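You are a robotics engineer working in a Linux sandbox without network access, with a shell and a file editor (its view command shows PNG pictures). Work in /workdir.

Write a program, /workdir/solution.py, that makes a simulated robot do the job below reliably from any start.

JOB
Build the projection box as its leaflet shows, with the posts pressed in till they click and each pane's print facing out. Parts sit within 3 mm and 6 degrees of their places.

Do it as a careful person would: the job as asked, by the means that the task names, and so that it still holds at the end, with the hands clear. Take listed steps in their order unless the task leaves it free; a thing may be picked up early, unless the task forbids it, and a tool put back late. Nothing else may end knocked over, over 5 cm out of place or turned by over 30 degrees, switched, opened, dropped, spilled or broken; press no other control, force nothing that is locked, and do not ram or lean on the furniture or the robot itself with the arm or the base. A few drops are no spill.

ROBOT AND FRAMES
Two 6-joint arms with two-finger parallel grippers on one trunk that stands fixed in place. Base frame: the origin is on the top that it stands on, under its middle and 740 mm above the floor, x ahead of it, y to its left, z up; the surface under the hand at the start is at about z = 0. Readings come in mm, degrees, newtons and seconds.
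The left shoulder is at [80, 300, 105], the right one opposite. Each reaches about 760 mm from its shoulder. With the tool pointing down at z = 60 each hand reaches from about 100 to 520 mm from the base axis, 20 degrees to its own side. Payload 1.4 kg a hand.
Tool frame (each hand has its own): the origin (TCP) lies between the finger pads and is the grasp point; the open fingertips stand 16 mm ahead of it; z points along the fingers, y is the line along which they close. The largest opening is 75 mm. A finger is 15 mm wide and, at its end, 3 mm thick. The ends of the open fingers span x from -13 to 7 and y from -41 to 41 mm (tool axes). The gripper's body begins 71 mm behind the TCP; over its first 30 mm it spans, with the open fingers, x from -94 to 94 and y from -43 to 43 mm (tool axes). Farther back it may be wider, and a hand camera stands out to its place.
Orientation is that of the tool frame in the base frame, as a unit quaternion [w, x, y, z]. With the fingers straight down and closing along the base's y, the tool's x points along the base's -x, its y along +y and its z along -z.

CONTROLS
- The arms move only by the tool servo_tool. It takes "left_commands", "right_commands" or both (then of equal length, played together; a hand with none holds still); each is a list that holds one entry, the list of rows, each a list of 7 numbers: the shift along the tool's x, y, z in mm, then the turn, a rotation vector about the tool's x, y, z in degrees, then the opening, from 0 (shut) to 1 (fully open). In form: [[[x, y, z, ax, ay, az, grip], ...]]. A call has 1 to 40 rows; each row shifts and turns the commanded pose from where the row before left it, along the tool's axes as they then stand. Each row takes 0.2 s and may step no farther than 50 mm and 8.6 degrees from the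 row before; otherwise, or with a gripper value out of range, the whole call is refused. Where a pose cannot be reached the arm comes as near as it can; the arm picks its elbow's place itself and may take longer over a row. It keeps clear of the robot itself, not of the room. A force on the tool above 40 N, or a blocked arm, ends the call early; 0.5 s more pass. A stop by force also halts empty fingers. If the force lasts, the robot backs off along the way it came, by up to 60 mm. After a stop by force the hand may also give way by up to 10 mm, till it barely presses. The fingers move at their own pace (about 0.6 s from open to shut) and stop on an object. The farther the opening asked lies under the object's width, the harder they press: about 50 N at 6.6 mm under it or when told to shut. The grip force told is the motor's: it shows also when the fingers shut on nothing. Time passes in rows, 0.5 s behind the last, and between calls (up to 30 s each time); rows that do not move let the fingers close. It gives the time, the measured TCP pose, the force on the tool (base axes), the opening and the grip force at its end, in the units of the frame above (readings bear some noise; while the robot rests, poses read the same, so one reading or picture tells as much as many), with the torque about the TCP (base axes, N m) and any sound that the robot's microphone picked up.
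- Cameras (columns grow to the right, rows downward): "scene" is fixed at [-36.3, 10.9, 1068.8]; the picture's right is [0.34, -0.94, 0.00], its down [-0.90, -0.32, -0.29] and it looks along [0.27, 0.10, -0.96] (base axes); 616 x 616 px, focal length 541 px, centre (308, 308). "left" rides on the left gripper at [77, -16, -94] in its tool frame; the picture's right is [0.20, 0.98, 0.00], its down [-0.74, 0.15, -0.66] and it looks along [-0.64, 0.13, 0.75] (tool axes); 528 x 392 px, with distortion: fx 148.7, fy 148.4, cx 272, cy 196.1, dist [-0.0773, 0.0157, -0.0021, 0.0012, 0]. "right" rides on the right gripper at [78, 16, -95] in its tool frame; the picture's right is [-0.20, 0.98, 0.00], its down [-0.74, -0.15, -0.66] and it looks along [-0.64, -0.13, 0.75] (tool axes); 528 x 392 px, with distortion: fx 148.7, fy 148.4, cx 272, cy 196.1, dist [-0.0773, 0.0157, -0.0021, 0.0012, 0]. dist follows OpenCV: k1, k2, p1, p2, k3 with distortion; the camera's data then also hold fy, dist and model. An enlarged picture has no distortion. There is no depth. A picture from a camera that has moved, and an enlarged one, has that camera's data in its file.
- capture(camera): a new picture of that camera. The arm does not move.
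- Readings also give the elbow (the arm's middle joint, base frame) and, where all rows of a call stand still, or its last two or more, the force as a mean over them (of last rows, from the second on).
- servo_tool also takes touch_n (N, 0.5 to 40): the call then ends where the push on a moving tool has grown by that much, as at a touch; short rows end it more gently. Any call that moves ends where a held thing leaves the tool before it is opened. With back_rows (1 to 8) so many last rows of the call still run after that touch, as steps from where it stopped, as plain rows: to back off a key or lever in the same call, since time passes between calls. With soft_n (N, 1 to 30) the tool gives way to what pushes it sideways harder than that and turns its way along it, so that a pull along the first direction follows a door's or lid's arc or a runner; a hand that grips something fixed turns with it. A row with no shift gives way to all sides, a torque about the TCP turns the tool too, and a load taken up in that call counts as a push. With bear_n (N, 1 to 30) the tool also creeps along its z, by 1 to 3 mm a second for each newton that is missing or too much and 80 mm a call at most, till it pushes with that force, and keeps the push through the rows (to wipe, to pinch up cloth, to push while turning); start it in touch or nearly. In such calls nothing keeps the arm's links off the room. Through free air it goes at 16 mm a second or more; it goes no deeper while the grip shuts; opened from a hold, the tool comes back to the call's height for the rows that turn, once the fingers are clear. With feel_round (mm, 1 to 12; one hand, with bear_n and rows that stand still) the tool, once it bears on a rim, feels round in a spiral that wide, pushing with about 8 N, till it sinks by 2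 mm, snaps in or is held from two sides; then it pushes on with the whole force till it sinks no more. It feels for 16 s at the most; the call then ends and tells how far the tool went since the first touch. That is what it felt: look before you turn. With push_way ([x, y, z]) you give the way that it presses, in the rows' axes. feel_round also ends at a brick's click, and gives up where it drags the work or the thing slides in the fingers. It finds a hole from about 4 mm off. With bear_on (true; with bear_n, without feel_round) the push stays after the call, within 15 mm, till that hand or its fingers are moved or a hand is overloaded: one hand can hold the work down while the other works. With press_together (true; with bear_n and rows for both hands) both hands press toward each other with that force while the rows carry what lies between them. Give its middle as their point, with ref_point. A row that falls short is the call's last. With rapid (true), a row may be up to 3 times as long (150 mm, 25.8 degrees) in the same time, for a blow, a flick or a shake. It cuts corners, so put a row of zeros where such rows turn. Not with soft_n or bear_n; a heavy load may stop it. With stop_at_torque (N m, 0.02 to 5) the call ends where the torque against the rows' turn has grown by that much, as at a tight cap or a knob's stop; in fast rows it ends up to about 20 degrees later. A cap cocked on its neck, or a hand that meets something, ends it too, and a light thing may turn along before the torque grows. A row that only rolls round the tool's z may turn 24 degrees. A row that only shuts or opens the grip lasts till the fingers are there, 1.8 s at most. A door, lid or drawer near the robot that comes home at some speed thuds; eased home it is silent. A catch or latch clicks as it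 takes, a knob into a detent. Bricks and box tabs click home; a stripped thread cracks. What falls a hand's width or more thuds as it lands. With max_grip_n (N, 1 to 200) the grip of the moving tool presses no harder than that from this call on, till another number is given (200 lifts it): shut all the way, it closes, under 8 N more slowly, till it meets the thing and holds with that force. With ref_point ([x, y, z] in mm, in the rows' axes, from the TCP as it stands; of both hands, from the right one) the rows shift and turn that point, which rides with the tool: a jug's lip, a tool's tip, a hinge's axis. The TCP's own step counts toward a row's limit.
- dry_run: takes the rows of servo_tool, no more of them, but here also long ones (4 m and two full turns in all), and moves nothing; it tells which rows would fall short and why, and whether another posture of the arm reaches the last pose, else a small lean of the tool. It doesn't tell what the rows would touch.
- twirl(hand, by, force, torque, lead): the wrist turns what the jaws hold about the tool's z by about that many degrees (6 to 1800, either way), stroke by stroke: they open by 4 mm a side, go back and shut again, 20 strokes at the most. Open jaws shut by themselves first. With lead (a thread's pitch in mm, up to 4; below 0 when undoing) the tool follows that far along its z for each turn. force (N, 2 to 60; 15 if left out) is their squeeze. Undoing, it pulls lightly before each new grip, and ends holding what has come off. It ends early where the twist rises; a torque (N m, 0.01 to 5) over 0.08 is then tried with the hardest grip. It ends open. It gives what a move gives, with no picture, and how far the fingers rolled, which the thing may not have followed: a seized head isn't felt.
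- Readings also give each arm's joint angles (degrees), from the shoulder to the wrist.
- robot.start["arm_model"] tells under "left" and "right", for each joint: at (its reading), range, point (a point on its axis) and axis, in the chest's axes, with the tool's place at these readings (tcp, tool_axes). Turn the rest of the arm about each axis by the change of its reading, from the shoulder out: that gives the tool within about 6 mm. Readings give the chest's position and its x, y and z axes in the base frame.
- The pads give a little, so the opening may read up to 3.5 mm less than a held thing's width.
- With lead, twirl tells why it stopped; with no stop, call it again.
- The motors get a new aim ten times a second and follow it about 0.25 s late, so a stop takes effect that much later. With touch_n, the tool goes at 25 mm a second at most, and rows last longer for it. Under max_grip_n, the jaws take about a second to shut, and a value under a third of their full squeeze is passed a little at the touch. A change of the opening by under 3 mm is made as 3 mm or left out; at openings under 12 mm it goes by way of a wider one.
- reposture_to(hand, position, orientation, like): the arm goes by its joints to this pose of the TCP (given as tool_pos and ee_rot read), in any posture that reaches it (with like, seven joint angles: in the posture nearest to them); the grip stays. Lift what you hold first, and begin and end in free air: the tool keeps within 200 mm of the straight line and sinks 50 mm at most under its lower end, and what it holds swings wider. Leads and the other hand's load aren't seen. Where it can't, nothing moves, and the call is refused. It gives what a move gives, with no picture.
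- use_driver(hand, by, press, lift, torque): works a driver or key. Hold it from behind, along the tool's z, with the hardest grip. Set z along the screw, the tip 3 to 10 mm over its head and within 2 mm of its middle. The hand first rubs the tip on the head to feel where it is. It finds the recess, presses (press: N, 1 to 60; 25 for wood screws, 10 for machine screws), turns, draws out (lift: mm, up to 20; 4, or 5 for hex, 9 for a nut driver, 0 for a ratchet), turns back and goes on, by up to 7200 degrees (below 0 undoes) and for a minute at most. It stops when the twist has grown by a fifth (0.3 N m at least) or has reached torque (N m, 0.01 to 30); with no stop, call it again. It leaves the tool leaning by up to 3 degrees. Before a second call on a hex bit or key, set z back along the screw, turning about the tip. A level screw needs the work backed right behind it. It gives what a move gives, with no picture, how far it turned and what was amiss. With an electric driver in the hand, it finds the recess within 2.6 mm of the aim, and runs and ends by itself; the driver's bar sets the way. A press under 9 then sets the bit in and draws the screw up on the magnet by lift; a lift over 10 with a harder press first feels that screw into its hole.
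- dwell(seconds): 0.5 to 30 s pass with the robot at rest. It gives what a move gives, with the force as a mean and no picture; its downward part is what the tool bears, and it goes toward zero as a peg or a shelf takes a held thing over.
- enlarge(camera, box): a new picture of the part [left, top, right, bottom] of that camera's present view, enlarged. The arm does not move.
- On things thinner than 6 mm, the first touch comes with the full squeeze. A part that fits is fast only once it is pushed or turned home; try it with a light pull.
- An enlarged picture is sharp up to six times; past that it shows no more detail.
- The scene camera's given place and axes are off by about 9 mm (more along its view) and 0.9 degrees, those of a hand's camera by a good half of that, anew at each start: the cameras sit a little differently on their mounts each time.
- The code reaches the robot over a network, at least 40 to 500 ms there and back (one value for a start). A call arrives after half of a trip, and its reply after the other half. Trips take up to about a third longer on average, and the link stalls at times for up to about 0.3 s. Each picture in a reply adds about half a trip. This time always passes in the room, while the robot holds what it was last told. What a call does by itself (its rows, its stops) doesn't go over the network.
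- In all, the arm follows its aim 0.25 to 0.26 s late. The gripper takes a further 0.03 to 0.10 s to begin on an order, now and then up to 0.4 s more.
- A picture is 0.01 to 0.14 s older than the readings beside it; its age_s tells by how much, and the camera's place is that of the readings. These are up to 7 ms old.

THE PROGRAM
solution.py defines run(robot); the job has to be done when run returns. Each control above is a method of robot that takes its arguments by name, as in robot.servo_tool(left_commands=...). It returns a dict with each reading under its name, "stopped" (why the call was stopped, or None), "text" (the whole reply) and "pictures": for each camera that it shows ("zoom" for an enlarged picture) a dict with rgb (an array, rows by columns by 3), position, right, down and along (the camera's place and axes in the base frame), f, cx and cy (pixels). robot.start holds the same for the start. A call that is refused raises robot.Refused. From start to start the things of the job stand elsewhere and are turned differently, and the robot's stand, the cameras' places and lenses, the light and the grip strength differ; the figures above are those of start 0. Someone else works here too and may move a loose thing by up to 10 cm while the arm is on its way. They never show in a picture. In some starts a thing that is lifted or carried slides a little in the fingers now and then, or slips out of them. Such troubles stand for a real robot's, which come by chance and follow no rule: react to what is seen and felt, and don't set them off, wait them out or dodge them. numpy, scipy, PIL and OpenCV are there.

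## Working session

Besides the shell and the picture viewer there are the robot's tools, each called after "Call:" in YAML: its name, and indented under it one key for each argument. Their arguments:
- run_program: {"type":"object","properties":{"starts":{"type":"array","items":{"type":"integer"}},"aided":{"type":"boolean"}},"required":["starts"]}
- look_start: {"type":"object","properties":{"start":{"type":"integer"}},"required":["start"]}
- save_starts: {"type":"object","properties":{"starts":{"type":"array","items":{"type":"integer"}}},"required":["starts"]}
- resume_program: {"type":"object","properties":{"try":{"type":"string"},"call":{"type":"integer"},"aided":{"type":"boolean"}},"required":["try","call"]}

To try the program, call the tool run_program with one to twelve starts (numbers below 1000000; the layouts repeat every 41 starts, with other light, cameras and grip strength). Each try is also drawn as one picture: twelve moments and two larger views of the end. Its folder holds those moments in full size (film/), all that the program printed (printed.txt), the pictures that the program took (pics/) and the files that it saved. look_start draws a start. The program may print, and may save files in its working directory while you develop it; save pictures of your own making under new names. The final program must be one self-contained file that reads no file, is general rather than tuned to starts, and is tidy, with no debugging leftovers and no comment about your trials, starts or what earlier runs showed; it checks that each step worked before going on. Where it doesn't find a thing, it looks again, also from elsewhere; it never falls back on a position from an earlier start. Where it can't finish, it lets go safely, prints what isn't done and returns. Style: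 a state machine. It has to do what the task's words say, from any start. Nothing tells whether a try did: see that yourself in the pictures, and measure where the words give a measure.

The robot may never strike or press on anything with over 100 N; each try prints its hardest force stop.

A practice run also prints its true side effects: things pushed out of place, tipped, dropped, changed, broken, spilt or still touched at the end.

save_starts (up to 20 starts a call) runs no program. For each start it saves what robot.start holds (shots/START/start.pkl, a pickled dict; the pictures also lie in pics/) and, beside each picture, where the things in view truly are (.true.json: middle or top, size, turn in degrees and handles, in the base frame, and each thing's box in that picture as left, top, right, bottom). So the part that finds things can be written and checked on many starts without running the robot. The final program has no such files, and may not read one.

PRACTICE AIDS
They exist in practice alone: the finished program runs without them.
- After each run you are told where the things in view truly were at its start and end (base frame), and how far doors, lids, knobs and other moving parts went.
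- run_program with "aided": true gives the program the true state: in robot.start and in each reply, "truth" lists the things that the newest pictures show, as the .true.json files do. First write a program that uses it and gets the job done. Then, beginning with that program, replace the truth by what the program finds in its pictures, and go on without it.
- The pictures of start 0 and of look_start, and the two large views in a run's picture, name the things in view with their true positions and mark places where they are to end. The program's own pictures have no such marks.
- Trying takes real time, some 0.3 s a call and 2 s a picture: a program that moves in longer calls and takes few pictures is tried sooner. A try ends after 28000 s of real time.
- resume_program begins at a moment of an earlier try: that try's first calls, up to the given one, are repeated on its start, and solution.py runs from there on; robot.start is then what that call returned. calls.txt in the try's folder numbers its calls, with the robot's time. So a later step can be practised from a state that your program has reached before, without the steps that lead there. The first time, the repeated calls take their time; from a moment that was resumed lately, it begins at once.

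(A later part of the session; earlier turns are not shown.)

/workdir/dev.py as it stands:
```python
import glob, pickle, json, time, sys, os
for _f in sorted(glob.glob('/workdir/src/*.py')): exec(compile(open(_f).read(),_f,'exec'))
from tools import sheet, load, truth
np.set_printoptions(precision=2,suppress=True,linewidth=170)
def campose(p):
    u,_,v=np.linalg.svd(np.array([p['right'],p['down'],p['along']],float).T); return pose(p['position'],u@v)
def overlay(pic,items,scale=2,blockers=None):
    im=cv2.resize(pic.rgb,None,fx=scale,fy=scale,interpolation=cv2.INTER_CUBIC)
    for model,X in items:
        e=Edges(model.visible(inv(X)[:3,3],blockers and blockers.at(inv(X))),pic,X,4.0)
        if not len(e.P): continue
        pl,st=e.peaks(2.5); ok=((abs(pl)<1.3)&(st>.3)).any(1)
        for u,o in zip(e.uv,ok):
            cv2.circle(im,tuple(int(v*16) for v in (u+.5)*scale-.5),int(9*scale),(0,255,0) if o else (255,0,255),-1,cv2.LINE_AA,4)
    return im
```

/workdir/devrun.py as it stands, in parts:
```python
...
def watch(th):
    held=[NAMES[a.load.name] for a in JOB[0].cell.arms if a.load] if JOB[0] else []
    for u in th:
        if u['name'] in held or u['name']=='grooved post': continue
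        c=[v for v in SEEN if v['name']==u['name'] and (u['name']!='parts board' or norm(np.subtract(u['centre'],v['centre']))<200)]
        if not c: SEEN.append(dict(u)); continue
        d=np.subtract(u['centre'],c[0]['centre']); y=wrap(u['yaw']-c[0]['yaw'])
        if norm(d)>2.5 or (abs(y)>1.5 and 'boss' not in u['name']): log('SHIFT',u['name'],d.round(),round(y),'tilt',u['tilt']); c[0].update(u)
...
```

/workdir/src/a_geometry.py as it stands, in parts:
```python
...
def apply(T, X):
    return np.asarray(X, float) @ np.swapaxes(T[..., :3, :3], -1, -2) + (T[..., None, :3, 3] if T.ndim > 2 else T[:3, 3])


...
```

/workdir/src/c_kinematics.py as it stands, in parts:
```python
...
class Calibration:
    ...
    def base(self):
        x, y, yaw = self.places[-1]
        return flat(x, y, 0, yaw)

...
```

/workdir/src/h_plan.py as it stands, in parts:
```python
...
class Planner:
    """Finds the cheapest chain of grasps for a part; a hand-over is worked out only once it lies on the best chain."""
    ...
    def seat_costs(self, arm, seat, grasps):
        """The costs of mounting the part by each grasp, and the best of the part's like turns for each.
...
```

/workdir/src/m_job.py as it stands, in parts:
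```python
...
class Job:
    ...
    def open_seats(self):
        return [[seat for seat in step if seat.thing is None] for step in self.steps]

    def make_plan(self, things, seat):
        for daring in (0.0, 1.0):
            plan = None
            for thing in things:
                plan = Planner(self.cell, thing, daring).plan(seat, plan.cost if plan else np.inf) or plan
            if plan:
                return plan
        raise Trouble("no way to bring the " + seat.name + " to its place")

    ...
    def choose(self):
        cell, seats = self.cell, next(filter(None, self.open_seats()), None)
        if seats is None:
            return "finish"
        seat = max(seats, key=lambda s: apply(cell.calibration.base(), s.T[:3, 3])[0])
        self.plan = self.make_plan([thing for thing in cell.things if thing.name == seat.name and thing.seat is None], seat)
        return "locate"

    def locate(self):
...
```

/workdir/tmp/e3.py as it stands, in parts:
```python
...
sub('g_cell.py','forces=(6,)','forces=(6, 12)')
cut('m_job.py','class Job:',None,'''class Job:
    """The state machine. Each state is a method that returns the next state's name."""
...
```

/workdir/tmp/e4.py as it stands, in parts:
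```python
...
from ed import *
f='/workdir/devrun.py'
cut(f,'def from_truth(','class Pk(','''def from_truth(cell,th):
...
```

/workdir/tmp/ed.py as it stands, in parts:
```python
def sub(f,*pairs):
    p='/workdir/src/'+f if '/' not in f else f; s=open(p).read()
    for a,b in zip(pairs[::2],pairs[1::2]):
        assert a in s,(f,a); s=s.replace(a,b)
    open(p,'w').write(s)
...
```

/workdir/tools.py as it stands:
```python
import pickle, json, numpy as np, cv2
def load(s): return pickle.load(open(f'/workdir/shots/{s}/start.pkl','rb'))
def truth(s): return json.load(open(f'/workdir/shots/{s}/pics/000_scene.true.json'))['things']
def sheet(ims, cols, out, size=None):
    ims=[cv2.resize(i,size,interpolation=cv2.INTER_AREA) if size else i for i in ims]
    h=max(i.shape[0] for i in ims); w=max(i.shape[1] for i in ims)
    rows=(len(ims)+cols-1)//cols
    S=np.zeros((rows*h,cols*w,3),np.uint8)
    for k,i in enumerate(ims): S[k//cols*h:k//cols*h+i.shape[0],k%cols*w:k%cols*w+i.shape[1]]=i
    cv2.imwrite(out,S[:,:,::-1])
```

```bash
cd /workdir; cat src/d_arm.py src/h_find.py
```

```text
# ----------------------------------------------------------------------------- driving an arm

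FRICTION_LAG = np.array([0.37, 0.85, 0.92, 0.90, 0.70, 0.60])
BREAKAWAY = np.array([0.35, 1.1, 1.05, 0.7, 0.6, 0.55])
STIFFNESS = np.array([80, 80, 80, 10, 10, 10]) * DEG
OPENING, SHUT = 75.0, 1.0


class Trouble(Exception):
    """A step did not go as it should."""


def camera_pose(data):
    u, _, v = np.linalg.svd(np.array([data["right"], data["down"], data["along"]], float).T)
    return pose(data["position"], u @ v)


def read_pose(reply, name):
    w, x, y, z = reply[name + "_ee_rot"]
    return pose(reply[name + "_tool_pos"], Rotation.from_quat([x, y, z, w]).as_matrix())


def sinking(side, q, point):
    """How far a point of the tool's frame sinks (mm) per degree of each joint."""
    heights = forward(side, q[..., None, :] + np.r_[np.zeros((1, 6)), 0.01 * np.eye(6)])[..., 2, :]
    heights = (heights[..., :3] * point[..., None, :]).sum(-1) + heights[..., 3]
    return (heights[..., :1] - heights[..., 1:]) / 0.01


def pressing(side, q, point, force):
    """The aim at which the soft joints, held at q, push straight down at that point with that force."""
    rates = sinking(side, q, point)
    return q + rates * force / 1000 / DEG / STIFFNESS + np.tanh(rates) * FRICTION_LAG


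class Eye:
    """A camera: the fixed one, or as part of an arm that of its hand."""

    def __init__(self, robot, name):
        self.robot, self.name, self.lens = robot, name, robot.start["pictures"][name]
        self.mounted = camera_pose(self.lens)

    @property
    def camera(self):
        return self.mounted

    def doubt(self):
        return spread(6, 0.5)

    def shoot(self, points=np.zeros((0, 3)), margin=6):
        """A picture of the whole view, or one enlarged round these points of the camera's frame."""
        lens, points = self.lens, points[points[:, 2] > 0.35 * norm(points)]
        if not len(points):
            return Picture(self.robot.capture(camera=self.name)["pictures"][self.name])
        size = np.array(lens["rgb"].shape[1::-1])
        K = np.array([[lens["f"], 0, lens["cx"]], [0, lens.get("fy", lens["f"]), lens["cy"]], [0, 0, 1]], float)
        uv = cv2.projectPoints(points, np.zeros(3), np.zeros(3), K, np.array(lens.get("dist", np.zeros(5)), float))[0][:, 0]
        lo, hi = np.clip(uv.min(0) - margin, 0, size), np.clip(uv.max(0) + margin, 0, size)
        half = size * np.clip(((hi - lo) / size).max(), 1 / 6, 1) / 2
        middle = np.clip((lo + hi) / 2, half, size - half)
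        box = [int(round(v)) for v in np.r_[middle - half, middle + half]]
        return Picture(self.robot.enlarge(camera=self.name, box=box)["pictures"]["zoom"])


class Arm(Eye):
    """One arm, driven joint by joint. q is what its motors read, aim what they were last told."""

    def __init__(self, robot, name, calibration):
        super().__init__(robot, name)
        self.side, self.calibration = SIDES[name], calibration
        self.opening, self.push, self.breakaway = OPENING, np.zeros(6), np.tile(BREAKAWAY, (2, 1))
        self.load = self.hold = self.grasp = None
        self.clicked = False
        self.read(robot.start)
        self.aim = self.q.copy()

    def read(self, reply):
        """Takes the readings; the tool's pose refines the joint angles, which are rounded."""
        self.reply = reply
        q = np.array(reply[self.name + "_joint angles"], float)[[0, 1, 3, 4, 5, 6]]
        weight = np.repeat([20.0, 25.0], 3)
        A = np.r_[jacobian(self.side, q) * weight[:, None], np.eye(6) * 30]
        b = np.r_[twist(inv(forward(self.side, q)) @ read_pose(reply, self.name)) * weight, np.zeros(6)]
        self.q = q + np.linalg.lstsq(A, b, rcond=None)[0]
        self.width = reply[self.name + "_width"]
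        self.clicked |= any(sound in reply["text"] for sound in ("snap", "click"))
        self.force = np.array(reply.get(self.name + "_mean force", reply[self.name + "_ft_force"]), float)

    @property
    def tool(self):
        return self.calibration.tool(self.side, self.q, self.push)

    @property
    def mount(self):
        return self.calibration.mount(self.side)

    @property
    def camera(self):
        return self.tool @ self.mount

    def doubt(self):
        return self.calibration.doubt(self.side, self.q)

    def readings(self, T, push=0.0):
        return self.calibration.readings(self.side, T, push)

    def rows(self, aims):
        rows, here = [], forward(self.side, self.aim)
        for goal in forward(self.side, np.array(aims)):
            d = offset(here, goal)
            for there in between(here, goal, int(max(norm(d[:3]) / 48, norm(d[3:]) / 8.3)) + 1):
                rows.append([float(v) for v in twist(inv(here) @ there)] + [float(self.opening / OPENING)])
                here = there
        return rows

    def drive(self, aims, **options):
        """Sends the motors through these aims, 0.2 s each."""
        if not np.isfinite(aims).all():
            raise Trouble("a pose is out of reach")
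        aims = np.clip(aims, LIMITS[:, 0] + 0.3, LIMITS[:, 1] - 0.3)
        rows = self.rows(aims)
        for k in range(0, len(rows), 40):
            self.read(self.robot.servo_tool(**{self.name + "_commands": [rows[k:k + 40]]}, **options))
            reason = self.reply["stopped"] or (self.name + " hand out of reach" in self.reply["text"] and "a pose was not reached")
            if reason:
                self.aim = self.q.copy()
                self.anchor()
                raise Trouble(reason)
        self.aim = aims[-1]
        self.push = np.where(abs(self.aim - self.q) > 0.2, np.sign(self.aim - self.q), self.push)
        if self.load and self.width < SHUT:
            raise Trouble("the " + self.load.name + " has left the fingers")

    def anchor(self):
        """Makes the present pose the commanded one, which drifts in long moves and is unknown after a stop."""
        q, T = self.q, forward(self.side, self.q)
        x, y, z, w = Rotation.from_matrix(T[:3, :3]).as_quat().tolist()
        try:
            self.read(self.robot.reposture_to(hand=self.name, position=T[:3, 3].tolist(), orientation=[w, x, y, z],
                                              like=self.reply[self.name + "_joint angles"]))
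            self.aim = q
        except self.robot.Refused:
            pass

    def follow(self, path, relax=True, **options):
        """Leads each joint along a path by its friction's lag. Relaxed at the end, the arm does not creep."""
        aims, last = [], self.q
        lead = np.clip(self.aim - self.q, -1.6 * FRICTION_LAG, 1.6 * FRICTION_LAG)
        for q in path:
            way = np.sign(q - last) * (abs(q - last) > 0.15)
            lead = np.where((way != 0) & (way * lead < 0.5 * FRICTION_LAG), way * FRICTION_LAG, lead)
            last = np.where(way != 0, q, last)
            aims.append(q + lead)
        self.drive(aims + aims[-1:] + [path[-1] + 0.1 * lead] * (2 * relax), **options)
        if relax:
            self.push = np.sign(lead)

    def relax(self):
        self.drive([self.q + np.clip(self.aim - self.q, -0.25, 0.25)] * 2)

    def swing(self, corners, speed=1.0):
        """Goes by straight lines of the joints through these postures, slowing down at each."""
        path, last = [], self.q
        for q in np.reshape(corners, (-1, 6)):
            tools = forward(self.side, np.linspace(last, q, 5))[:, :3, 3]
            rows = max(abs(q - last).max() / 6, norm(np.diff(tools, axis=0)).sum() / 35) / speed
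            t = np.linspace(0, 1, int(1.25 * rows) + 4)[1:]
            path.extend(last + (q - last) * (0.4 * t + 0.3 * (1 - np.cos(np.pi * t)))[:, None])
            last = q
        self.follow(path)
        self.anchor()

    def glide(self, T, pace=6.0, relax=True, **options):
        """Moves the true tool straight to T, so many mm a row."""
        here = self.tool
        d = offset(here, T)
        path = self.readings(between(here, T, int(max(norm(d[:3]) / pace, norm(d[3:]) / (0.4 * pace))) + 1))
        self.follow(path, relax, **options)

    def settle(self, T, tolerance=1.5):
        """Takes out what friction has left of the way to T."""
        for _ in range(3):
            if norm(offset(self.tool, T)[:3]) < tolerance:
                break
            error, lag = self.readings(T, self.push) - self.q, self.aim - self.q
            lead = np.where(np.sign(error) * lag > 0.6 * FRICTION_LAG, np.clip(lag, -2, 2), np.sign(error) * 0.7 * FRICTION_LAG)
            self.drive([self.q + np.where(abs(error) > 0.1, lead + 0.8 * error, np.clip(lag, -0.3, 0.3))] * 2)

    def nudge(self, change):
        """Moves some joints by fractions of a degree with a pulse, while friction holds the others."""
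        way, size, q = np.sign(change), abs(change), self.q
        brief = (size < 0.5) & (BREAKAWAY < 1)
        gain, entry = np.where(brief, 0.4, 0.85), ((way > 0).astype(int), np.arange(6))
        pulse, rest = q + way * (self.breakaway[entry] + size / gain), q + change
        self.drive([pulse] + [np.where(brief, rest, pulse)] * 2 + [rest])
        self.breakaway[entry] += np.clip(0.5 * (size - way * (self.q - q)) / gain, -0.3, 0.3) * (way != 0)
        self.push = np.where(way * (self.q - q) > 0.2, way, self.push)

    def lean(self, angle):
        """Turns the shoulder alone, which moves the tool on a known arc."""
        turn = np.eye(6)[1] * np.sign(angle)
        self.drive(self.q + turn * np.r_[np.linspace(1.2, abs(angle) + FRICTION_LAG[1], 4), [abs(angle) + FRICTION_LAG[1]]][:, None])

    def press(self, point, force):
        """Pushes straight down at a point of the tool's frame."""
        aim = pressing(self.side, self.q, point, force)
        self.drive(np.r_[np.linspace(self.aim, aim, 4)[1:], [aim, aim]])

    def fingers(self, opening):
        self.opening = opening
        self.drive([self.q + np.clip(self.aim - self.q, -0.25, 0.25)] * 4)


# ----------------------------------------------------------------------------- finding things

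WORKTOP = np.array([(40, -780), (720, 780)])
SURE, LIKELY = 0.76, 0.6
AREAS = [(300, 420), (300, -380), (300, 0), (150, 550), (470, 480), (150, 170), (470, 120), (150, -170), (450, -200), (200, -580)]


def colour_match(picture, tints, marks, X, shifts=np.zeros((1, 3))):
    """How well the picture has a shape's colours, for each shift of each of its poses X in the camera's frame."""
    total = 1.0
    for kind, points in marks:
        uv = picture.project(apply(X, points) + shifts[:, None, None])
        u, v = np.moveaxis(np.clip(np.round(uv), 0, picture.size - 1).astype(int), -1, 0)
        total = total * ((tints[kind][v, u] * picture.holds(uv, 0)).mean(-1) + 0.1)
    return total ** (1 / len(marks)) - 0.1


def guesses(cell, eye, picture, thing):
    """Yields, place by place and the best first, resting poses that would put a thing's colours where the picture has them."""
    shape, C = thing.shape, eye.camera
    kinds = {kind for kind, _ in shape.marks}
    alike = [(t, T) for t, T in cell.standing([thing]) if t is cell.leaflet or kinds & {kind for kind, _ in t.shape.marks}]
    covers = sum((t.shape.solid.at(T) for t, T in alike), cell.body(eye, 1.0) if DARK in kinds else Boxes())
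    free = picture.uncovered(covers.grown(3).at(inv(C)))
    tints = {kind: picture.tint(kind) * free for kind in kinds}
    poses, scores, labels = [np.zeros((0, 4, 4))], [np.zeros(0)], [np.zeros(0)]
    for (kind, points), (n, rests) in itertools.product(shape.marks, enumerate(shape.rests)):
        rays = picture.rays(np.argwhere(tints[kind] > 0.4)[:, ::-1]) @ C[:3, :3].T
        rays, anchors = rays[rays[:, 2] < -0.1], apply(rests, points[:1])[:, 0]
        places = C[:3, 3] + rays * (anchors[0, 2] - C[2, 3]) / rays[:, 2:]
        places = places[((places[:, :2] > WORKTOP[0]) & (places[:, :2] < WORKTOP[1])).all(1)]
        places = RANDOM.permutation(places[np.unique(np.round(places[:, :2] / 3), axis=0, return_index=True)[1]])[:2500]
        score = colour_match(picture, tints, shape.marks, inv(C) @ moved(rests, -anchors), places @ C[:3, :3])
        where, which = np.nonzero(score > max(0.25, 0.5 * score.max(initial=0)))
        poses.append(moved(rests[which], places[where] - anchors[which]))
        scores.append(score[where, which] + 0.05 * (n == 0))
        labels.append(1000 * n + which)
    order = np.argsort(-np.concatenate(scores))
    poses, scores, labels = (np.concatenate(v)[order] for v in (poses, scores, labels))
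    middles = apply(poses, shape.middle[None])[:, 0]
    left = np.ones(len(poses), bool)
    for twin, T in alike:
        left &= (twin.name != thing.name) | (norm((middles - apply(T, shape.middle))[:, :2]) > 30)
    while left.any():
        near = left & (norm((middles - middles[left.argmax()])[:, :2]) < 15 + 0.15 * np.ptp(shape.corners, axis=0).max())
        good = np.flatnonzero(near & (scores > 0.7 * scores[left.argmax()]))
        yield scores[good[0]], poses[np.sort(good[np.unique(labels[good], return_index=True)[1]])[:40]]
        left &= ~near


def spot(cell, eye, picture, thing):
    """The best fit of a thing that rests anywhere in a camera's view, or None. A mere likeness is kept as a hint."""
    shape, C, best, shake = thing.shape, eye.camera, None, eye.doubt()[3:, 3:].trace() / 3
    twins = [apply(T, shape.middle) for twin, T in cell.standing([thing]) if twin.name == thing.name]
    model, screens = cell.model_of(thing), cell.screens(eye, cell.parts_of(thing))
    for likeness, poses in itertools.islice(guesses(cell, eye, picture, thing), 4):
        X = inv(C) @ poses
        if thing.last_seen is None and likeness > 0.6:
            thing.last_seen = poses[0]
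        if in_view(model, picture, X[0], screens) < 0.35:
            continue
        depth = np.r_[inv(X[0])[:3, 3] - shape.middle, 0, 0, 0] * DEG
        cov = carry(shape.unrest + shake * (spread(0, 1) + np.outer(depth, depth)), pose(shape.middle))
        close = eye.shoot(apply(X, shape.corners).reshape(-1, 3), 8)
        found = fit(model, [close], X, cov, screens + shape.rack(poses[0], C), tries=500)
        if found.score > LIKELY - 0.1:
            found = max(found, fit(model, [close], [found.X], cov, screens + shape.rack(C @ found.X, C)), key=lambda f: f.score)
        found.score *= min(in_view(model, close, found.X, screens) / 0.65, 1)
        found.score -= shape.tumble * (tilt_of(C @ found.X) > 30)
        if eye is cell.scene:
            found.X = inv(C) @ shape.grounded(C @ found.X, C[:3, 3])
        middle = apply(C @ found.X, shape.middle)
        colours = colour_match(close, {kind: close.tint(kind) for kind, _ in shape.marks}, shape.marks, found.X[None])
        if found.score > (best.score if best else LIKELY) and colours > 0.3 and all(norm(middle - twin) > 30 for twin in twins):
            best = found
        if best and best.score > SURE:
            break
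    return best


def look_for(cell, eye, things):
    """Notes the places of those of the things that a camera sees from where it is."""
    picture, absent = eye.shoot(), set()
    for thing in things:
        found = None if thing.name in absent else spot(cell, eye, picture, thing)
        if found is None:
            absent.add(thing.name)
            continue
        thing.T, thing.lift = eye.camera @ found.X, LIFT
        thing.cov = found.error() + carry(spread(6, 1.5), pose(thing.shape.middle))
        thing.first_seen = thing.T if thing.first_seen is None else thing.first_seen
        if thing is cell.base:
            cell.calibration.new_place(thing.T)


def search_for(cell, things):
    """Looks for things from where the cameras are, then round where they were last, then all over the worktop."""
    def still():
        return [thing for thing in things if thing.T is None]

    for eye in [cell.scene] + cell.arms:
        if still():
            look_for(cell, eye, still())
    hints = [thing.last_seen[:2, 3] for thing in things if thing.last_seen is not None]
    earlier = []
    for x, y in hints + hints + AREAS:
        if not still():
            return
        arm = cell.arms[bool(y < 0)]
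        arm = cell.other(arm) if arm.load else arm
        points = np.array(spots((x - 70, x + 70), (y - 70, y + 70), [20]))
        try:
            cell.park(cell.other(arm))
            cell.travel(arm, cell.viewpoint(arm, points, 380, lambda rays: 4 * np.maximum(rays[:, 2] + 0.75, 0)
                                            + sum(3 * np.exp(-12 * norm(rays - ray) ** 2) for ray in earlier[-2:])))
        except Trouble:
            continue
        earlier.append(unit(points.mean(0) - arm.camera[:3, 3]))
        look_for(cell, arm, still())
        if still():
            look_for(cell, cell.scene, still())


def tie_scene(cell):
    """Brings what the fixed camera has found into the frame of the calibrated arms. Tells whether the base stood still meanwhile."""
    found = spot(cell, cell.scene, cell.scene.shoot(), cell.base)
    if found is None:
        return True
    B = cell.scene.camera @ found.X
    if norm(offset(cell.base.T, B)[[0, 1, 5]]) > 5:
        return False
    shift = cell.calibration.base() @ inv(flat(B[0, 3], B[1, 3], 0, yaw_of(B)))
    cell.scene.mounted = shift @ cell.scene.mounted
    for thing in cell.things:
        thing.T = None if thing.T is None else shift @ thing.T
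    return True
```

```bash
cd /workdir; ls; ls tmp | tr '\n' ' '; cat tmp/pt2.py; cat tmp/plantest.py; cat tmp/lg.sh; cat tmp/ed.py
```

```text
__pycache__
dev.py
devrun.py
dims.py
exp.py
old
pics
pm.py
runs
shots
solution.py
src
src_bak_035
start0
tmp
tools.py
G.pkl G2.pkl Tb.npy a.png a2.png a9.png an.py b.png c.png cal.pkl cfg.json ck.py col.py e1.py e2.py e3.py e4.py e5.py e_space0.py ed.py fd.py findtest.py fs.py ft.py ft2.py grip.pkl ins.pkl lf.py lg.sh log1.pkl log2.pkl nudge.pkl p0.txt p1.txt parts.pkl pd.py pd2.py plantest.py plot.py pn.py post.pkl probe.pkl pt2.py reach.py reach2.py refit.py res.sh s0.png s2.pkl s2in.pkl s2post.pkl v.png v1.png x1.py x2.py from plantest import *
for s in map(int,sys.argv[1:]):
  line='%2d'%s
  for mode in ('near','hard','post'):
    job=Job(Fake(s)); cell=job.cell; from_truth(cell,alltruth(s)); line+=' |'; t0=time.time()
    for st in job.steps[:2]:
        t=[t for t in cell.things if t.name==st[0].name][0]; t.seat=st[0].T; st[0].thing=t
    for _ in range(4):
        ss=next(filter(None,job.open_seats())); ts=[t for t in cell.things if t.name=='post' and t.seat is None]
        try:
            if mode=='near': p=job.make_plan(ts,min(ss,key=lambda s: apply(cell.calibration.base(), s.T[:3, 3])[0]))
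            else:
                P=Planner(cell,ts[0]); seat=max(ss,key=lambda s:min(P.seat_costs(a,s,P.shape.grasps)[0].min() for a in cell.arms))
                if mode=='hard': p=job.make_plan(ts,seat)
                else:
                    allp=[job.make_plan([t],x) for t in ts for x in ss] if 0 else None
                    p=job.make_plan(ts,min(ss,key=lambda s:-np.sum([np.isfinite(P.seat_costs(a,s,P.shape.grasps)[0]) for a in cell.arms])*-1))
        except Trouble: line+=' NONE'; break
        line+=' %s%.0f'%(''.join(a.name[0].upper() for a,k in p.holds),p.cost); p.thing.seat=p.seat.T; p.seat.thing=p.thing
    line+=' (%ds)'%(time.time()-t0)
  print(line,flush=True)
import sys; sys.path.insert(0,'/workdir')
from dev import *
def note(*a): pass
class Fake:
    def __init__(s,k): s.start=load(k)
def alltruth(s):
    th=truth(s)
    for f in glob.glob(f'/workdir/shots/{s}/pics/*.true.json')+glob.glob(f'/workdir/shots/{s+41}/pics/*.true.json'): th+=[t for t in json.load(open(f))['things'] if not any(t['name']==u['name'] and norm(np.subtract(t['centre'],u['centre']))<10 for u in th)]
    return th
NAMES={'base':'projection base','block':'orange step block','boss':'orange round boss','post':'grooved post','blue pane':'blue pane','green pane':'green pane','top':'yellow pane'}
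NAMES['leaflet']='projection box leaflet'
def from_truth(cell,th):
    th=list(th)
    for t in cell.things:
        c=[u for u in th if u['name']==NAMES[t.name]]
        if not c and t.name=='leaflet': c=[dict(centre=[620,0,0],yaw=-90,tilt=0)]; th+=c
        if not c: t.T=flat(2000,0,0,0); continue
        u=c[0]; th.remove(u); T=flat(*u['centre'],u['yaw'])
        if t.name=='boss' and u['tilt']>45: T=T@pose(R=about(1,u['tilt']))
        t.T=T@pose(-t.shape.middle); t.cov=carry(spread(4,4,3,*[1+u['tilt']*.7]*2,2),pose(t.shape.middle))
        if t.name=='leaflet': t.T=flat(u['centre'][0]-90,u['centre'][1],0,u['yaw']+90)
        t.first_seen=t.T
    cell.base.T[2,3]=0; cell.calibration.new_place(cell.base.T)
    for a in cell.arms: a.q=PARK[a.side]
def seats():
    return [Seat('block',flat(0,0,18,0),12,[(20,-12,0),(20,12,0)]),Seat('boss',flat(-16,0,40,0),18,[(0,0,-18)])]+[Seat('post',flat(65*x,65*y,18,0),12,[(0,0,-12)],(8,16,24,32),True) for x,y in CORNERS]+[Seat('blue pane',flat(0,-65,18,0),100,[(-59,0,0),(59,0,0)]),Seat('green pane',flat(65,0,18,90),100,[(-59,0,0),(59,0,0)]),Seat('top',flat(0,0,118,0),12,[(65*x,65*y,0) for x,y in CORNERS])]
if __name__=='__main__':
  for s in map(int,sys.argv[1:]):
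    job=Job(Fake(s)); cell=job.cell; from_truth(cell,alltruth(s)); line='%2d'%s
    while any(job.open_seats()):
        t0=time.time(); best=None
        ss=next(filter(None,job.open_seats())); seat=max(ss,key=lambda s: apply(cell.calibration.base(), s.T[:3, 3])[0])
        ts=[t for t in cell.things if t.name==seat.name and t.seat is None]; t=ts[0]
        for d in (0,1):
            for u in ts:
                if u.T[0,3]<1500: best=Planner(cell,u,d).plan(seat,best.cost if best else np.inf) or best
            if best: break
        if best is None: line+=' %s:%s'%(seat.name[:2],'NONE' if t.T[0,3]<1500 else '?')
        else: t=best.thing; line+=' %s:%s%.0f'%(seat.name[:2],''.join(a.name[0].upper() for a,k in best.holds),best.cost)+'!'*d+('(%ds)'%(time.time()-t0) if time.time()-t0>8 else '')
        t.seat=seat.T; seat.thing=t
    print(line,flush=True)
#!/bin/bash
# lg.sh run_start from to [pattern-to-drop] [width]
r=${1%_*}; s=${1#*_}; d=/workdir/runs/$(printf %03d $r)_start$s
awk -v a=${2:-0} -v b=${3:-9999} '{if ($1 ~ /^[0-9]+$/) n=$1; if (n>=a && n<=b) print}' $d/log.txt | grep -Ev "${4:-base_in|fit... over_base|STATE|None$}" | sed -E 's/^ *([0-9]+) +[0-9.]+/\1/; s/  */ /g; s/\[ /[/g; s/ [0-9.]+s$//' | cut -c1-${5:-130}
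def sub(f,*pairs):
    p='/workdir/src/'+f if '/' not in f else f; s=open(p).read()
    for a,b in zip(pairs[::2],pairs[1::2]):
        assert a in s,(f,a); s=s.replace(a,b)
    open(p,'w').write(s)
def cut(f,start,end,new):
    p='/workdir/src/'+f if '/' not in f else f; s=open(p).read(); a=s.index(start); b=s.index(end,a) if end else len(s)
    open(p,'w').write(s[:a]+new+s[b:])
```

```bash
cd /workdir/tmp; cat > e1.py <<'EOF'
from ed import *
sub('m_job.py','''        cell, seats = self.cell, next(filter(None, self.open_seats()), None)
        if seats is None:
            return "finish"
        seat = max(seats, key=lambda s: apply(cell.calibration.base(), s.T[:3, 3])[0])
        self.plan = self.make_plan([thing for thing in cell.things if thing.name == seat.name and thing.seat is None], seat)
        return "locate"
''','''        """Of the seats that are next, the one that is hardest to get at is filled first."""
        seats = next(filter(None, self.open_seats()), None)
        if seats is None:
            return "finish"
        seat = max(seats, key=self.hardness)
        self.plan = self.make_plan(self.parts_for(seat), seat)
        return "locate"
''','''    def make_plan(self, things, seat):''','''    def parts_for(self, seat):
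        return [thing for thing in self.cell.things if thing.name == seat.name and thing.seat is None]

    def hardness(self, seat):
        planner = Planner(self.cell, self.parts_for(seat)[0])
        return min(planner.seat_costs(arm, seat, planner.shape.grasps)[0].min() for arm in self.cell.arms)

    def make_plan(self, things, seat):''')
EOF
python e1.py; cd ..; cat dev.py | head -30; ls runs/038_start5/pics | head -5; ls start0/pics
```

```text
import glob, pickle, json, time, sys, os
for _f in sorted(glob.glob('/workdir/src/*.py')): exec(compile(open(_f).read(),_f,'exec'))
from tools import sheet, load, truth
np.set_printoptions(precision=2,suppress=True,linewidth=170)
def campose(p):
    u,_,v=np.linalg.svd(np.array([p['right'],p['down'],p['along']],float).T); return pose(p['position'],u@v)
def overlay(pic,items,scale=2,blockers=None):
    im=cv2.resize(pic.rgb,None,fx=scale,fy=scale,interpolation=cv2.INTER_CUBIC)
    for model,X in items:
        e=Edges(model.visible(inv(X)[:3,3],blockers and blockers.at(inv(X))),pic,X,4.0)
        if not len(e.P): continue
        pl,st=e.peaks(2.5); ok=((abs(pl)<1.3)&(st>.3)).any(1)
        for u,o in zip(e.uv,ok):
            cv2.circle(im,tuple(int(v*16) for v in (u+.5)*scale-.5),int(9*scale),(0,255,0) if o else (255,0,255),-1,cv2.LINE_AA,4)
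    return im
000_left.json
000_left.png
000_right.json
000_right.png
000_scene.json
000_left.json
000_left.png
000_right.json
000_right.png
000_scene.json
000_scene.png
```

Call:
run_program:
  starts: [5,8,11,13]
  aided: true

```text
start 5: the program ran to its end; ended at 426 s after 183 calls; force stops 0; side effects: views boss is still touched; picture: runs/039_start5/film.png
truly, at the start (base frame, mm): projection base middle [331.0, 51.0, 15.0], turned -166.0 degrees; orange step block middle [273.0, 279.0, 35.0], turned -62.0 degrees; orange round boss middle [308.0, 464.0, 20.0], turned -119.0 degrees; blue pane middle [319.0, -298.0, 57.0], turned -91.0 degrees; green pane middle [403.0, -300.0, 57.0], turned -91.0 degrees; yellow pane middle [466.0, 335.0, 21.0], turned 83.0 degrees; grooved post middle [232.0, -217.0, 70.0], turned -91.0 degrees; grooved post middle [231.0, -277.0, 70.0], turned -91.0 degrees; grooved post middle [230.0, -337.0, 70.0], turned -91.0 degrees; grooved post middle [229.0, -397.0, 70.0], turned -91.0 degrees; parts board middle [345.0, -309.0, 14.0], turned -91.0 degrees; parts board middle [320.0, 322.0, 13.0], turned -89.0 degrees; projection box leaflet middle [626.0, 10.0, 133.0], turned -90.0 degrees
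truly, at the end (base frame, mm): projection base middle [331.0, 51.0, 15.0], turned -166.0 degrees; orange step block middle [331.0, 51.0, 45.0], turned -166.0 degrees; orange round boss middle [308.0, 463.0, 63.0], turned -119.0 degrees; blue pane middle [319.0, -298.0, 57.0], turned -91.0 degrees; green pane middle [403.0, -300.0, 57.0], turned -91.0 degrees; yellow pane middle [466.0, 335.0, 21.0], turned 83.0 degrees; grooved post middle [232.0, -217.0, 70.0], turned -91.0 degrees; grooved post middle [231.0, -277.0, 70.0], turned -91.0 degrees; grooved post middle [230.0, -337.0, 70.0], turned -91.0 degrees; grooved post middle [229.0, -397.0, 70.0], turned -91.0 degrees; parts board middle [320.0, 322.0, 13.0], turned -89.0 degrees; parts board middle [345.0, -309.0, 14.0], turned -91.0 degrees; red drape middle [567.0, 810.0, 21.0], its own corners [[583.0, 845.0, 1.0], [481.0, 910.0, 1.0], [571.0, 728.0, 2.0], [664.0, 739.0, 1.0]], 24% lying open
140 Setback in the state 'pick': 'yaw'
149 Setback in the state 'pick': 'yaw'
163 Setback in the state 'pick': 'yaw'
183 Setback in the state 'pick': 'yaw'

start 8: the program ran to its end; ended at 166 s after 89 calls; force stops 0; side effects: none; picture: runs/039_start8/film.png
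truly, at the start (base frame, mm): projection base middle [231.0, 91.0, 15.0], turned -73.0 degrees; orange step block middle [224.0, 322.0, 35.0], turned -160.0 degrees; orange round boss middle [194.0, 511.0, 28.0], turned 144.0 degrees; blue pane middle [298.0, -181.0, 57.0], turned -91.0 degrees; green pane middle [383.0, -182.0, 57.0], turned -91.0 degrees; yellow pane middle [478.0, 436.0, 22.0], turned -8.0 degrees; grooved post middle [210.0, -99.0, 70.0], turned -91.0 degrees; grooved post middle [209.0, -159.0, 70.0], turned -91.0 degrees; grooved post middle [208.0, -219.0, 70.0], turned -91.0 degrees; grooved post middle [208.0, -279.0, 70.0], turned -91.0 degrees; parts board middle [324.0, -191.0, 14.0], turned -91.0 degrees; parts board middle [343.0, 412.0, 13.0], turned -92.0 degrees; projection box leaflet middle [626.0, 118.0, 133.0], turned -91.0 degrees
truly, at the end (base frame, mm): projection base middle [231.0, 91.0, 15.0], turned -73.0 degrees; orange step block middle [224.0, 322.0, 35.0], turned -160.0 degrees; orange round boss middle [194.0, 511.0, 28.0], turned 144.0 degrees; blue pane middle [298.0, -181.0, 57.0], turned -91.0 degrees; green pane middle [383.0, -182.0, 57.0], turned -91.0 degrees; yellow pane middle [478.0, 436.0, 22.0], turned -8.0 degrees; grooved post middle [210.0, -99.0, 70.0], turned -91.0 degrees; grooved post middle [209.0, -159.0, 70.0], turned -91.0 degrees; grooved post middle [208.0, -219.0, 70.0], turned -91.0 degrees; grooved post middle [208.0, -279.0, 70.0], turned -91.0 degrees; parts board middle [343.0, 412.0, 13.0], turned -92.0 degrees; parts board middle [324.0, -191.0, 14.0], turned -91.0 degrees; red drape middle [567.0, 910.0, 21.0], its own corners [[583.0, 945.0, 1.0], [481.0, 1010.0, 1.0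], [571.0, 828.0, 2.0], [664.0, 839.0, 1.0]], 24% lying open
83 Setback in the state 'search': 'yaw'
85 Setback in the state 'search': 'yaw'
87 Setback in the state 'search': 'yaw'
89 Setback in the state 'search': 'yaw'

start 11: the program ran to its end; ended at 1546 s after 700 calls; force stops 0; side effects: none; picture: runs/039_start11/film.png
truly, at the start (base frame, mm): projection base middle [374.0, 97.0, 15.0], turned 97.0 degrees; orange step block middle [233.0, 317.0, 35.0], turned -134.0 degrees; orange round boss middle [189.0, 471.0, 28.0], turned -109.0 degrees; blue pane middle [281.0, -158.0, 57.0], turned -88.0 degrees; green pane middle [366.0, -156.0, 57.0], turned -88.0 degrees; yellow pane middle [384.0, 344.0, 27.0], turned -177.0 degrees; grooved post middle [190.0, -81.0, 70.0], turned -88.0 degrees; grooved post middle [192.0, -141.0, 70.0], turned -88.0 degrees; grooved post middle [194.0, -201.0, 70.0], turned -88.0 degrees; grooved post middle [196.0, -261.0, 70.0], turned -88.0 degrees; parts board middle [331.0, 400.0, 13.0], turned -90.0 degrees; parts board middle [308.0, -168.0, 14.0], turned -88.0 degrees; projection box leaflet middle [628.0, 62.0, 133.0], turned -89.0 degrees
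truly, at the end (base frame, mm): projection base middle [374.0, 97.0, 15.0], turned 97.0 degrees; orange step block middle [374.0, 98.0, 45.0], turned 97.0 degrees; orange round boss middle [376.0, 82.0, 42.0], turned 79.0 degrees; blue pane middle [439.0, 106.0, 67.0], turned 97.0 degrees; green pane middle [365.0, 162.0, 67.0], turned -173.0 degrees; yellow pane middle [374.0, 97.0, 129.0], turned 97.0 degrees; grooved post middle [447.0, 41.0, 68.0], turned 7.0 degrees; grooved post middle [318.0, 25.0, 68.0], turned -83.0 degrees; grooved post middle [430.0, 170.0, 68.0], turned 7.0 degrees; grooved post middle [301.0, 154.0, 68.0], turned -83.0 degrees; parts board middle [331.0, 400.0, 13.0], turned -90.0 degrees; parts board middle [308.0, -167.0, 14.0], turned -88.0 degrees
425 Setback in the state 'back_off': the post does not go in
696 The projection box is built.

start 13: the program ran to its end; ended at 1422 s after 614 calls; force stops 0; side effects: none; picture: runs/039_start13/film.png
truly, at the start (base frame, mm): projection base middle [264.0, 157.0, 15.0], turned 178.0 degrees; orange step block middle [222.0, 330.0, 35.0], turned 99.0 degrees; orange round boss middle [299.0, 611.0, 20.0], turned 143.0 degrees; blue pane middle [297.0, -116.0, 57.0], turned -94.0 degrees; green pane middle [382.0, -122.0, 57.0], turned -94.0 degrees; yellow pane middle [370.0, 428.0, 27.0], turned -92.0 degrees; grooved post middle [214.0, -31.0, 70.0], turned -94.0 degrees; grooved post middle [210.0, -91.0, 70.0], turned -94.0 degrees; grooved post middle [206.0, -150.0, 70.0], turned -94.0 degrees; grooved post middle [202.0, -210.0, 70.0], turned -94.0 degrees; parts board middle [325.0, 439.0, 13.0], turned -92.0 degrees; parts board middle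 [323.0, -128.0, 14.0], turned -94.0 degrees; projection box leaflet middle [619.0, 232.0, 133.0], turned -88.0 degrees
truly, at the end (base frame, mm): projection base middle [264.0, 157.0, 15.0], turned 178.0 degrees; orange step block middle [264.0, 157.0, 45.0], turned 178.0 degrees; orange round boss middle [280.0, 156.0, 42.0], turned -13.0 degrees; blue pane middle [266.0, 222.0, 67.0], turned 178.0 degrees; green pane middle [199.0, 159.0, 67.0], turned -92.0 degrees; yellow pane middle [264.0, 157.0, 129.0], turned 178.0 degrees; grooved post middle [197.0, 94.0, 68.0], turned -92.0 degrees; grooved post middle [327.0, 89.0, 68.0], turned -3.0 degrees; grooved post middle [202.0, 224.0, 68.0], turned -92.0 degrees; grooved post middle [332.0, 219.0, 68.0], turned -2.0 degrees; parts board middle [325.0, 439.0, 13.0], turned -92.0 degrees; parts board middle [323.0, -128.0, 14.0], turned -94.0 degrees
610 The projection box is built.
```

```bash
cd /workdir; grep -h TROUBLE runs/039_start5/log.txt runs/039_start8/log.txt | cut -c1-170 | sort -k3 | uniq -f2 | head -5; grep -n "hardness" src/m_job.py; for s in 11 13; do echo == $s; grep -E "SHIFT|TROUBLE|PRINT" runs/039_start$s/log.txt | cut -c1-150; tail -1 runs/039_start$s/log.txt; done
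```

```text
 85  161.2 TROUBLE watch:26 < call:14 < shoot:56 < look_for:85 < search_for:105 < search:74 < step:30 KeyError
183  425.0 TROUBLE watch:26 < call:14 < shoot:64 < in_hand:224 < pick:122 < step:30 KeyError
140  341.5 TROUBLE watch:26 < call:14 < shoot:64 < sight:208 < new:48 < approach:61 < pick:117 < step:30 KeyError
 83  158.7 TROUBLE watch:26 < call:14 < shoot:64 < spot:66 < spot_logged:83 < look_for:87 < search_for:121 < search:74 < step:30 KeyError
49:    def hardness(self, seat):
101:        seat = max(seats, key=self.hardness)
== 11
148  313.9 SHIFT orange step block [ 141. -219.   10.] -129 tilt 0
193  399.5 SHIFT orange round boss [ 187. -389.   14.] -172 tilt 0
425  879.2 PRINT Setback in the state 'back_off': the post does not go in
425  879.2 TROUBLE back_off:172 < step:30 Trouble
549 1158.8 SHIFT blue pane [158. 264.  10.] -175 tilt 0
638 1381.3 SHIFT green pane [ -1. 318.  10.] -85 tilt 0
693 1519.8 SHIFT yellow pane [ -10. -247.  102.] -86 tilt 0
696 1519.8 PRINT The projection box is built.
696 1519.8 PRINT The projection box is built.
== 13
140  339.7 SHIFT orange step block [  42. -174.   10.] 79 tilt 0
184  421.6 SHIFT orange round boss [ -19. -455.   22.] -156 tilt 0
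493 1102.4 SHIFT blue pane [-31. 338.  10.] -88 tilt 0
542 1241.9 SHIFT green pane [-183.  281.   10.] 2 tilt 0
607 1394.3 SHIFT yellow pane [-106. -271.  102.] -90 tilt 0
610 1394.3 PRINT The projection box is built.
610 1394.3 PRINT The projection box is built.
```

View /workdir/runs/039_start13/film.png

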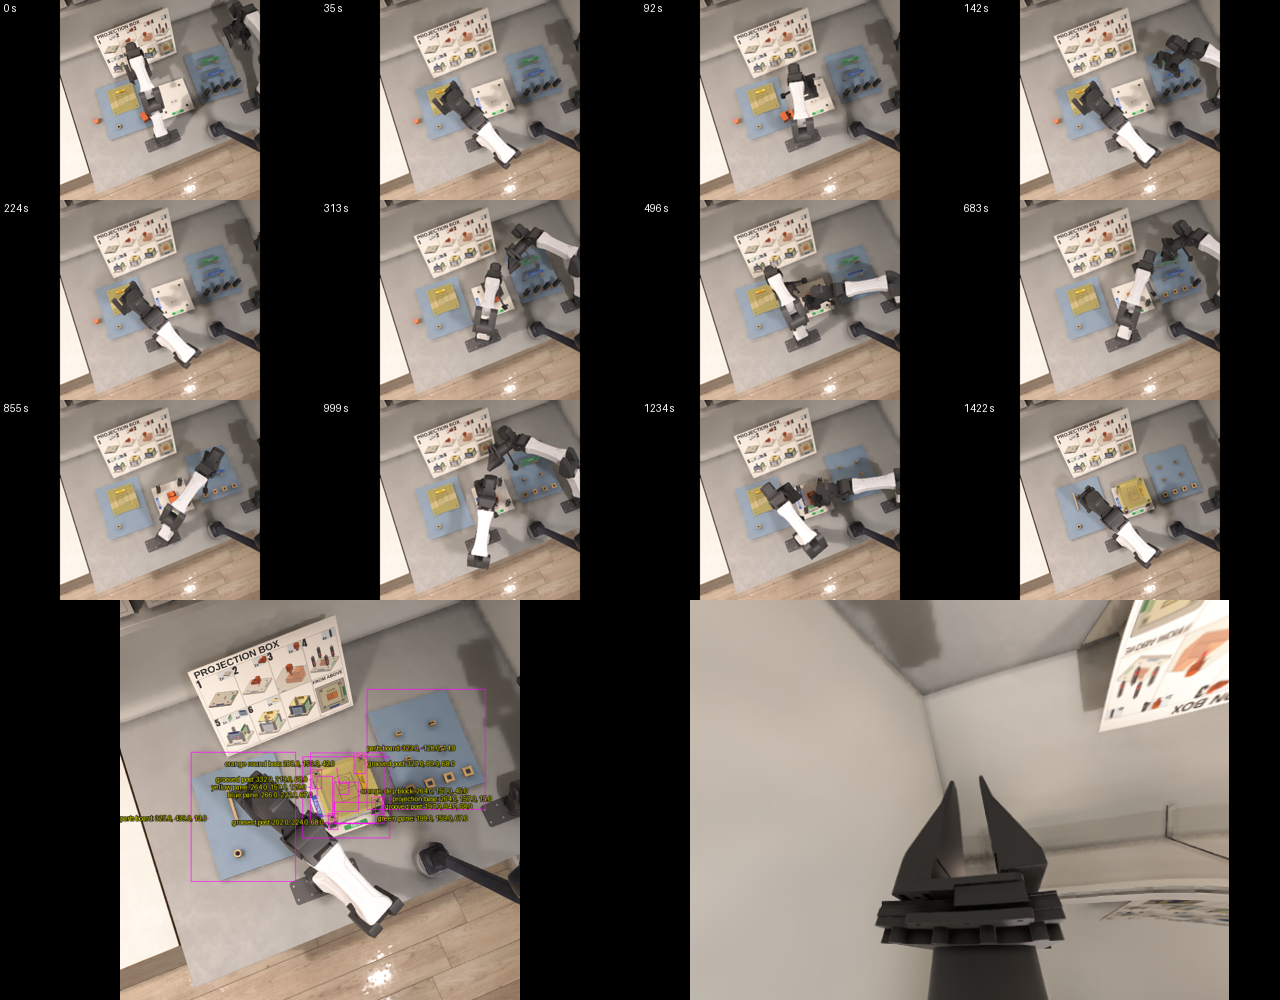

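```bash
cd /workdir/tmp; cat > e1.py <<'EOF'
from ed import *
sub('/workdir/devrun.py',"if u['name'] in held or u['name']=='grooved post': continue","if u['name'] in held or u['name']=='grooved post' or 'yaw' not in u or 'tilt' not in u: continue")
EOF
python e1.py; cd ..; grep "STATE finish" runs/039_start1[13]/log.txt; tmp/lg.sh 39_11 355 450 "None$|nudge|landing|STATE|base_in|fit... over_base|fit... spot|  plan" 150
```

```text
runs/039_start11/log.txt:696 1519.8 STATE finish (real 2040 s)
runs/039_start13/log.txt:610 1394.3 STATE finish (real 1814 s)
355 align True gaps [-0.5 -2.3 19.3] rot [-0.6 -0.8 -0.6] F [-1. -1. -0.] w 19.2
357 over_base left [0.1 -2. 20.1] [-0.2 -1. -90.4] sig [0.2 1. 0.7 0.7 0.3 0.7]
359 over_base right [0.3 -4.4 17.5] [-0.2 -1.6 -86.6] sig [1.4 0.3 1.2 0.3 0.8 0.3]
359 gauge gaps [-0. -2.4 19.6] rot [-0.7 -0.8 2.7] F [-1. -1. -0.] w 19.2
362 align True gaps [-0.5 -2.2 17.9] rot [-1.2 -1. 1.5] F [0. 1. 0.] w 19.2
363 peck False gaps [-2.1 -1.2 13. ] rot [0.3 -1. 1.3] F [-3. 2. 7.] w 19.2
364 press left 3.0 [310.9 150.2 18.5] [0. 1. 8.] True
364 coax False gaps [-1.6 -1.3 12.5] rot [0.4 -1.1 1.5] F [0. 1. 8.] w 19.2
367 back_off gaps [-3.1 -2.9 17.5] rot [-0.6 -0.5 1.4] F [0. 0. -1.] w 19.2
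369 over_base left [-1.3 -3.5 17.7] [-0.6 -0.9 -91.4] sig [0.3 1. 0.7 0.7 0.3 0.9]
371 over_base right [-0.9 -6.8 14.3] [-0.9 -2.6 -87.5] sig [1.4 0.4 1.2 0.3 0.9 0.3]
371 gauge gaps [-1.4 -4.1 17.2] rot [-1. -0.8 2. ] F [0. 0. -1.] w 19.2
372 align True gaps [-0.7 -2.3 19.1] rot [-1.1 -0.8 2. ] F [1. 0. -0.] w 19.2
374 over_base left [-0.8 -2. 19.6] [-0.6 -1.1 -90.7] sig [0.3 1.1 0.7 0.7 0.3 0.8]
376 over_base right [-0.4 -4.4 16.5] [-0.6 -1.9 -87.3] sig [1.5 0.4 1.3 0.3 0.9 0.3]
376 gauge gaps [-0.8 -2.5 19. ] rot [-1.1 -0.7 2.2] F [1. 0. -0.] w 19.2
378 align True gaps [-0.8 -2.3 18.1] rot [-1. -0.7 2. ] F [1. 0. 0.] w 19.2
379 peck False gaps [-2.4 -0.6 12.6] rot [0.4 -0.7 1.9] F [-4. 2. 6.] w 19.2
380 press left 3.0 [310.5 150.1 18.2] [-0. 1. 7.] True
380 coax False gaps [-1.7 -0.9 12.2] rot [0.4 -0.9 1.9] F [-0. 1. 7.] w 19.2
383 back_off gaps [-2.8 -2.7 18.7] rot [-0.9 -0.2 1.9] F [0. 0. -1.] w 19.2
385 over_base left [-3. -2. 19.3] [-0.6 -1. -91.8] sig [0.3 1.1 0.7 0.7 0.3 0.9]
387 over_base right [-2.9 -4.7 16.5] [-0.8 -1.3 -87.6] sig [1.5 0.4 1.3 0.3 1.1 0.3]
387 gauge gaps [-3.3 -2.7 18.8] rot [-1. -0.2 1.9] F [0. 0. -1.] w 19.2
389 align True gaps [-0.5 -2.7 17. ] rot [-2. -0.8 0.5] F [-0. 0. -0.] w 19.2
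391 over_base left [-0.1 -2.1 17.5] [-1.3 -1.8 -92.3] sig [0.3 1. 0.7 0.7 0.3 0.8]
393 over_base right [0.7 -5.8 13.7] [-1.3 -2.8 -88.3] sig [1.4 0.4 1.3 0.3 0.8 0.3]
393 gauge gaps [0.1 -2.8 17.2] rot [-2. -0.8 1.1] F [-0. 0. -0.] w 19.2
394 align True gaps [-0.5 -2.4 17.3] rot [-2. -0.6 1. ] F [-0. -0. -0.] w 19.2
395 peck False gaps [-0.7 -1.4 13. ] rot [-0.6 -0.6 1.2] F [-3. 1. 7.] w 19.2
396 press left 3.0 [310.7 151.4 18.6] [0. 1. 7.] True
396 coax False gaps [-0.4 -1.2 12.6] rot [-0.5 -0.7 1.3] F [0. 1. 7.] w 19.2
399 back_off gaps [-1.8 -3.1 18.6] rot [-1.8 -0.1 1.2] F [0. 1. -0.] w 19.2
401 over_base left [-2.2 -2. 19.1] [-1.6 -1.3 -93.1] sig [0.3 1.1 0.7 0.7 0.3 0.9]
403 over_base right [-1.6 -5.3 15.8] [-1.4 -1.6 -88.3] sig [1.4 0.4 1.2 0.3 0.8 0.3]
403 gauge gaps [-2.2 -2.8 18.8] rot [-1.8 -0.1 1.1] F [0. 1. -0.] w 19.2
404 align True gaps [0.1 -1.7 17.7] rot [-1.6 -0.5 1.2] F [0. 0. -0.] w 19.2
406 over_base left [-0.3 -1.1 17.9] [-1.2 -1.4 -92.1] sig [0.3 1. 0.7 0.7 0.3 0.8]
408 over_base right [0.5 -4.6 14.4] [-1.1 -2.1 -88.1] sig [1.4 0.4 1.2 0.3 0.8 0.3]
408 gauge gaps [-0.1 -1.8 17.6] rot [-1.7 -0.5 1.3] F [0. 0. -0.] w 19.2
409 align True gaps [0.1 -1. 17.4] rot [-1.4 -0.6 1.6] F [-0. 0. 0.] w 19.2
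410 peck False gaps [-2.4 0.1 12.9] rot [0.2 -0.5 1.4] F [-2. 0. 5.] w 19.2
411 press left 3.0 [309.6 150.2 18.5] [-0. 1. 7.] True
411 coax False gaps [-1.5 -0. 12.5] rot [0.2 -0.6 1.6] F [-0. 1. 7.] w 19.2
414 back_off gaps [-3. -1.3 17.9] rot [-0.9 -0. 1.5] F [0. 0. -0.] w 19.2
416 over_base left [-2.8 -0.8 18.2] [-0.9 -0.5 -92.6] sig [0.3 1. 0.7 0.7 0.3 0.8]
418 over_base right [-2.3 -4. 14.9] [-0.9 -1.1 -88.2] sig [1.5 0.4 1.3 0.3 1. 0.3]
418 gauge gaps [-2.9 -1.4 17.8] rot [-0.9 -0.1 1.2] F [0. 0. -0.] w 19.2
420 align True gaps [-1.7 -1.9 17.4] rot [-1. -0.4 1.3] F [-1. -0. -1.] w 19.2
421 peck False gaps [-4. -0.8 12.5] rot [0.5 -0.3 1.1] F [-4. 1. 5.] w 19.2
422 press left 3.0 [311.3 148.7 18.3] [-0. 1. 7.] True
422 coax False gaps [-3.2 -1.5 12.3] rot [0.5 -0.4 1.2] F [-0. 1. 7.] w 19.2
425 back_off gaps [-4.6 -2.7 17.7] rot [-0.5 0.1 1.1] F [-0. 0. 0.] w 19.2
425 PRINT Setback in the state 'back_off': the post does not go in
425 TROUBLE back_off:172 < step:30 Trouble
428 fit170 in_hand l post share 0.96 n 313 moved [1.1 0.4 0. 1.1 -0.6 0.1] d 159
431 fit171 in_hand l post share 0.95 n 213 moved [-0. -0.1 0. 0. -0. 0. ] d 159
431 arrive True gaps [0.3 4. 53.2] rot [0.6 -0.2 -0.4] F [0. 0. 0.] w 19.2
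435 hover gaps [-0.1 2.1 20.6] rot [0.4 -0.2 -0.2] F [-1. -1. 0.] w 19.2
437 over_base left [-0.4 2.5 20. ] [-0. 0.5 -90.1] sig [0.2 1. 0.7 0.7 0.3 0.7]
439 over_base right [-1.8 2.9 14. ] [0.4 0.6 -90.3] sig [1.4 0.4 1.6 0.3 0.9 0.3]
439 gauge gaps [-2.5 3.5 17.4] rot [0.6 0.1 -0.4] F [-1. -1. 0.] w 19.2
441 align True gaps [-1.1 -1.7 18.8] rot [-0.3 -0.2 0.5] F [-1. 0. 0.] w 19.2
443 over_base left [1.2 -2.6 21.5] [-0.4 -0.6 -89.2] sig [0.2 1. 0.7 0.7 0.3 0.6]
445 over_base right [-0. -2.5 14.7] [-0.1 -0.5 -89.5] sig [1.4 0.4 1.5 0.3 0.9 0.3]
445 gauge gaps [-0.9 -1.8 18.7] rot [-0.5 -0.3 0.4] F [-1. 0. 0.] w 19.2
445 align True gaps [-0.9 -1.8 18.7] rot [-0.5 -0.3 0.4] F [-1. 0. 0.] w 19.2
446 peck True gaps [-0.3 0.8 7. ] rot [2. -0.9 0.4] F [-1. 0. 1.] w 19.2
447 lower gaps [0.4 0.2 0.2] rot [-0.2 -0.2 0.2] F [3. -0. 1.] w 19.2
448 press left 10 [308.8 153.8 4. ] [-1. -0. 12.] False
449 text ['heard: snap']
449 press left 17 [306.8 154.8 -0.1] [0. -0. 19.] True
450 press True gaps [-0.3 0.6 -1.7] rot [-0.1 -0.2 0. ] F [-2. 1. 3.] w 19.2
```

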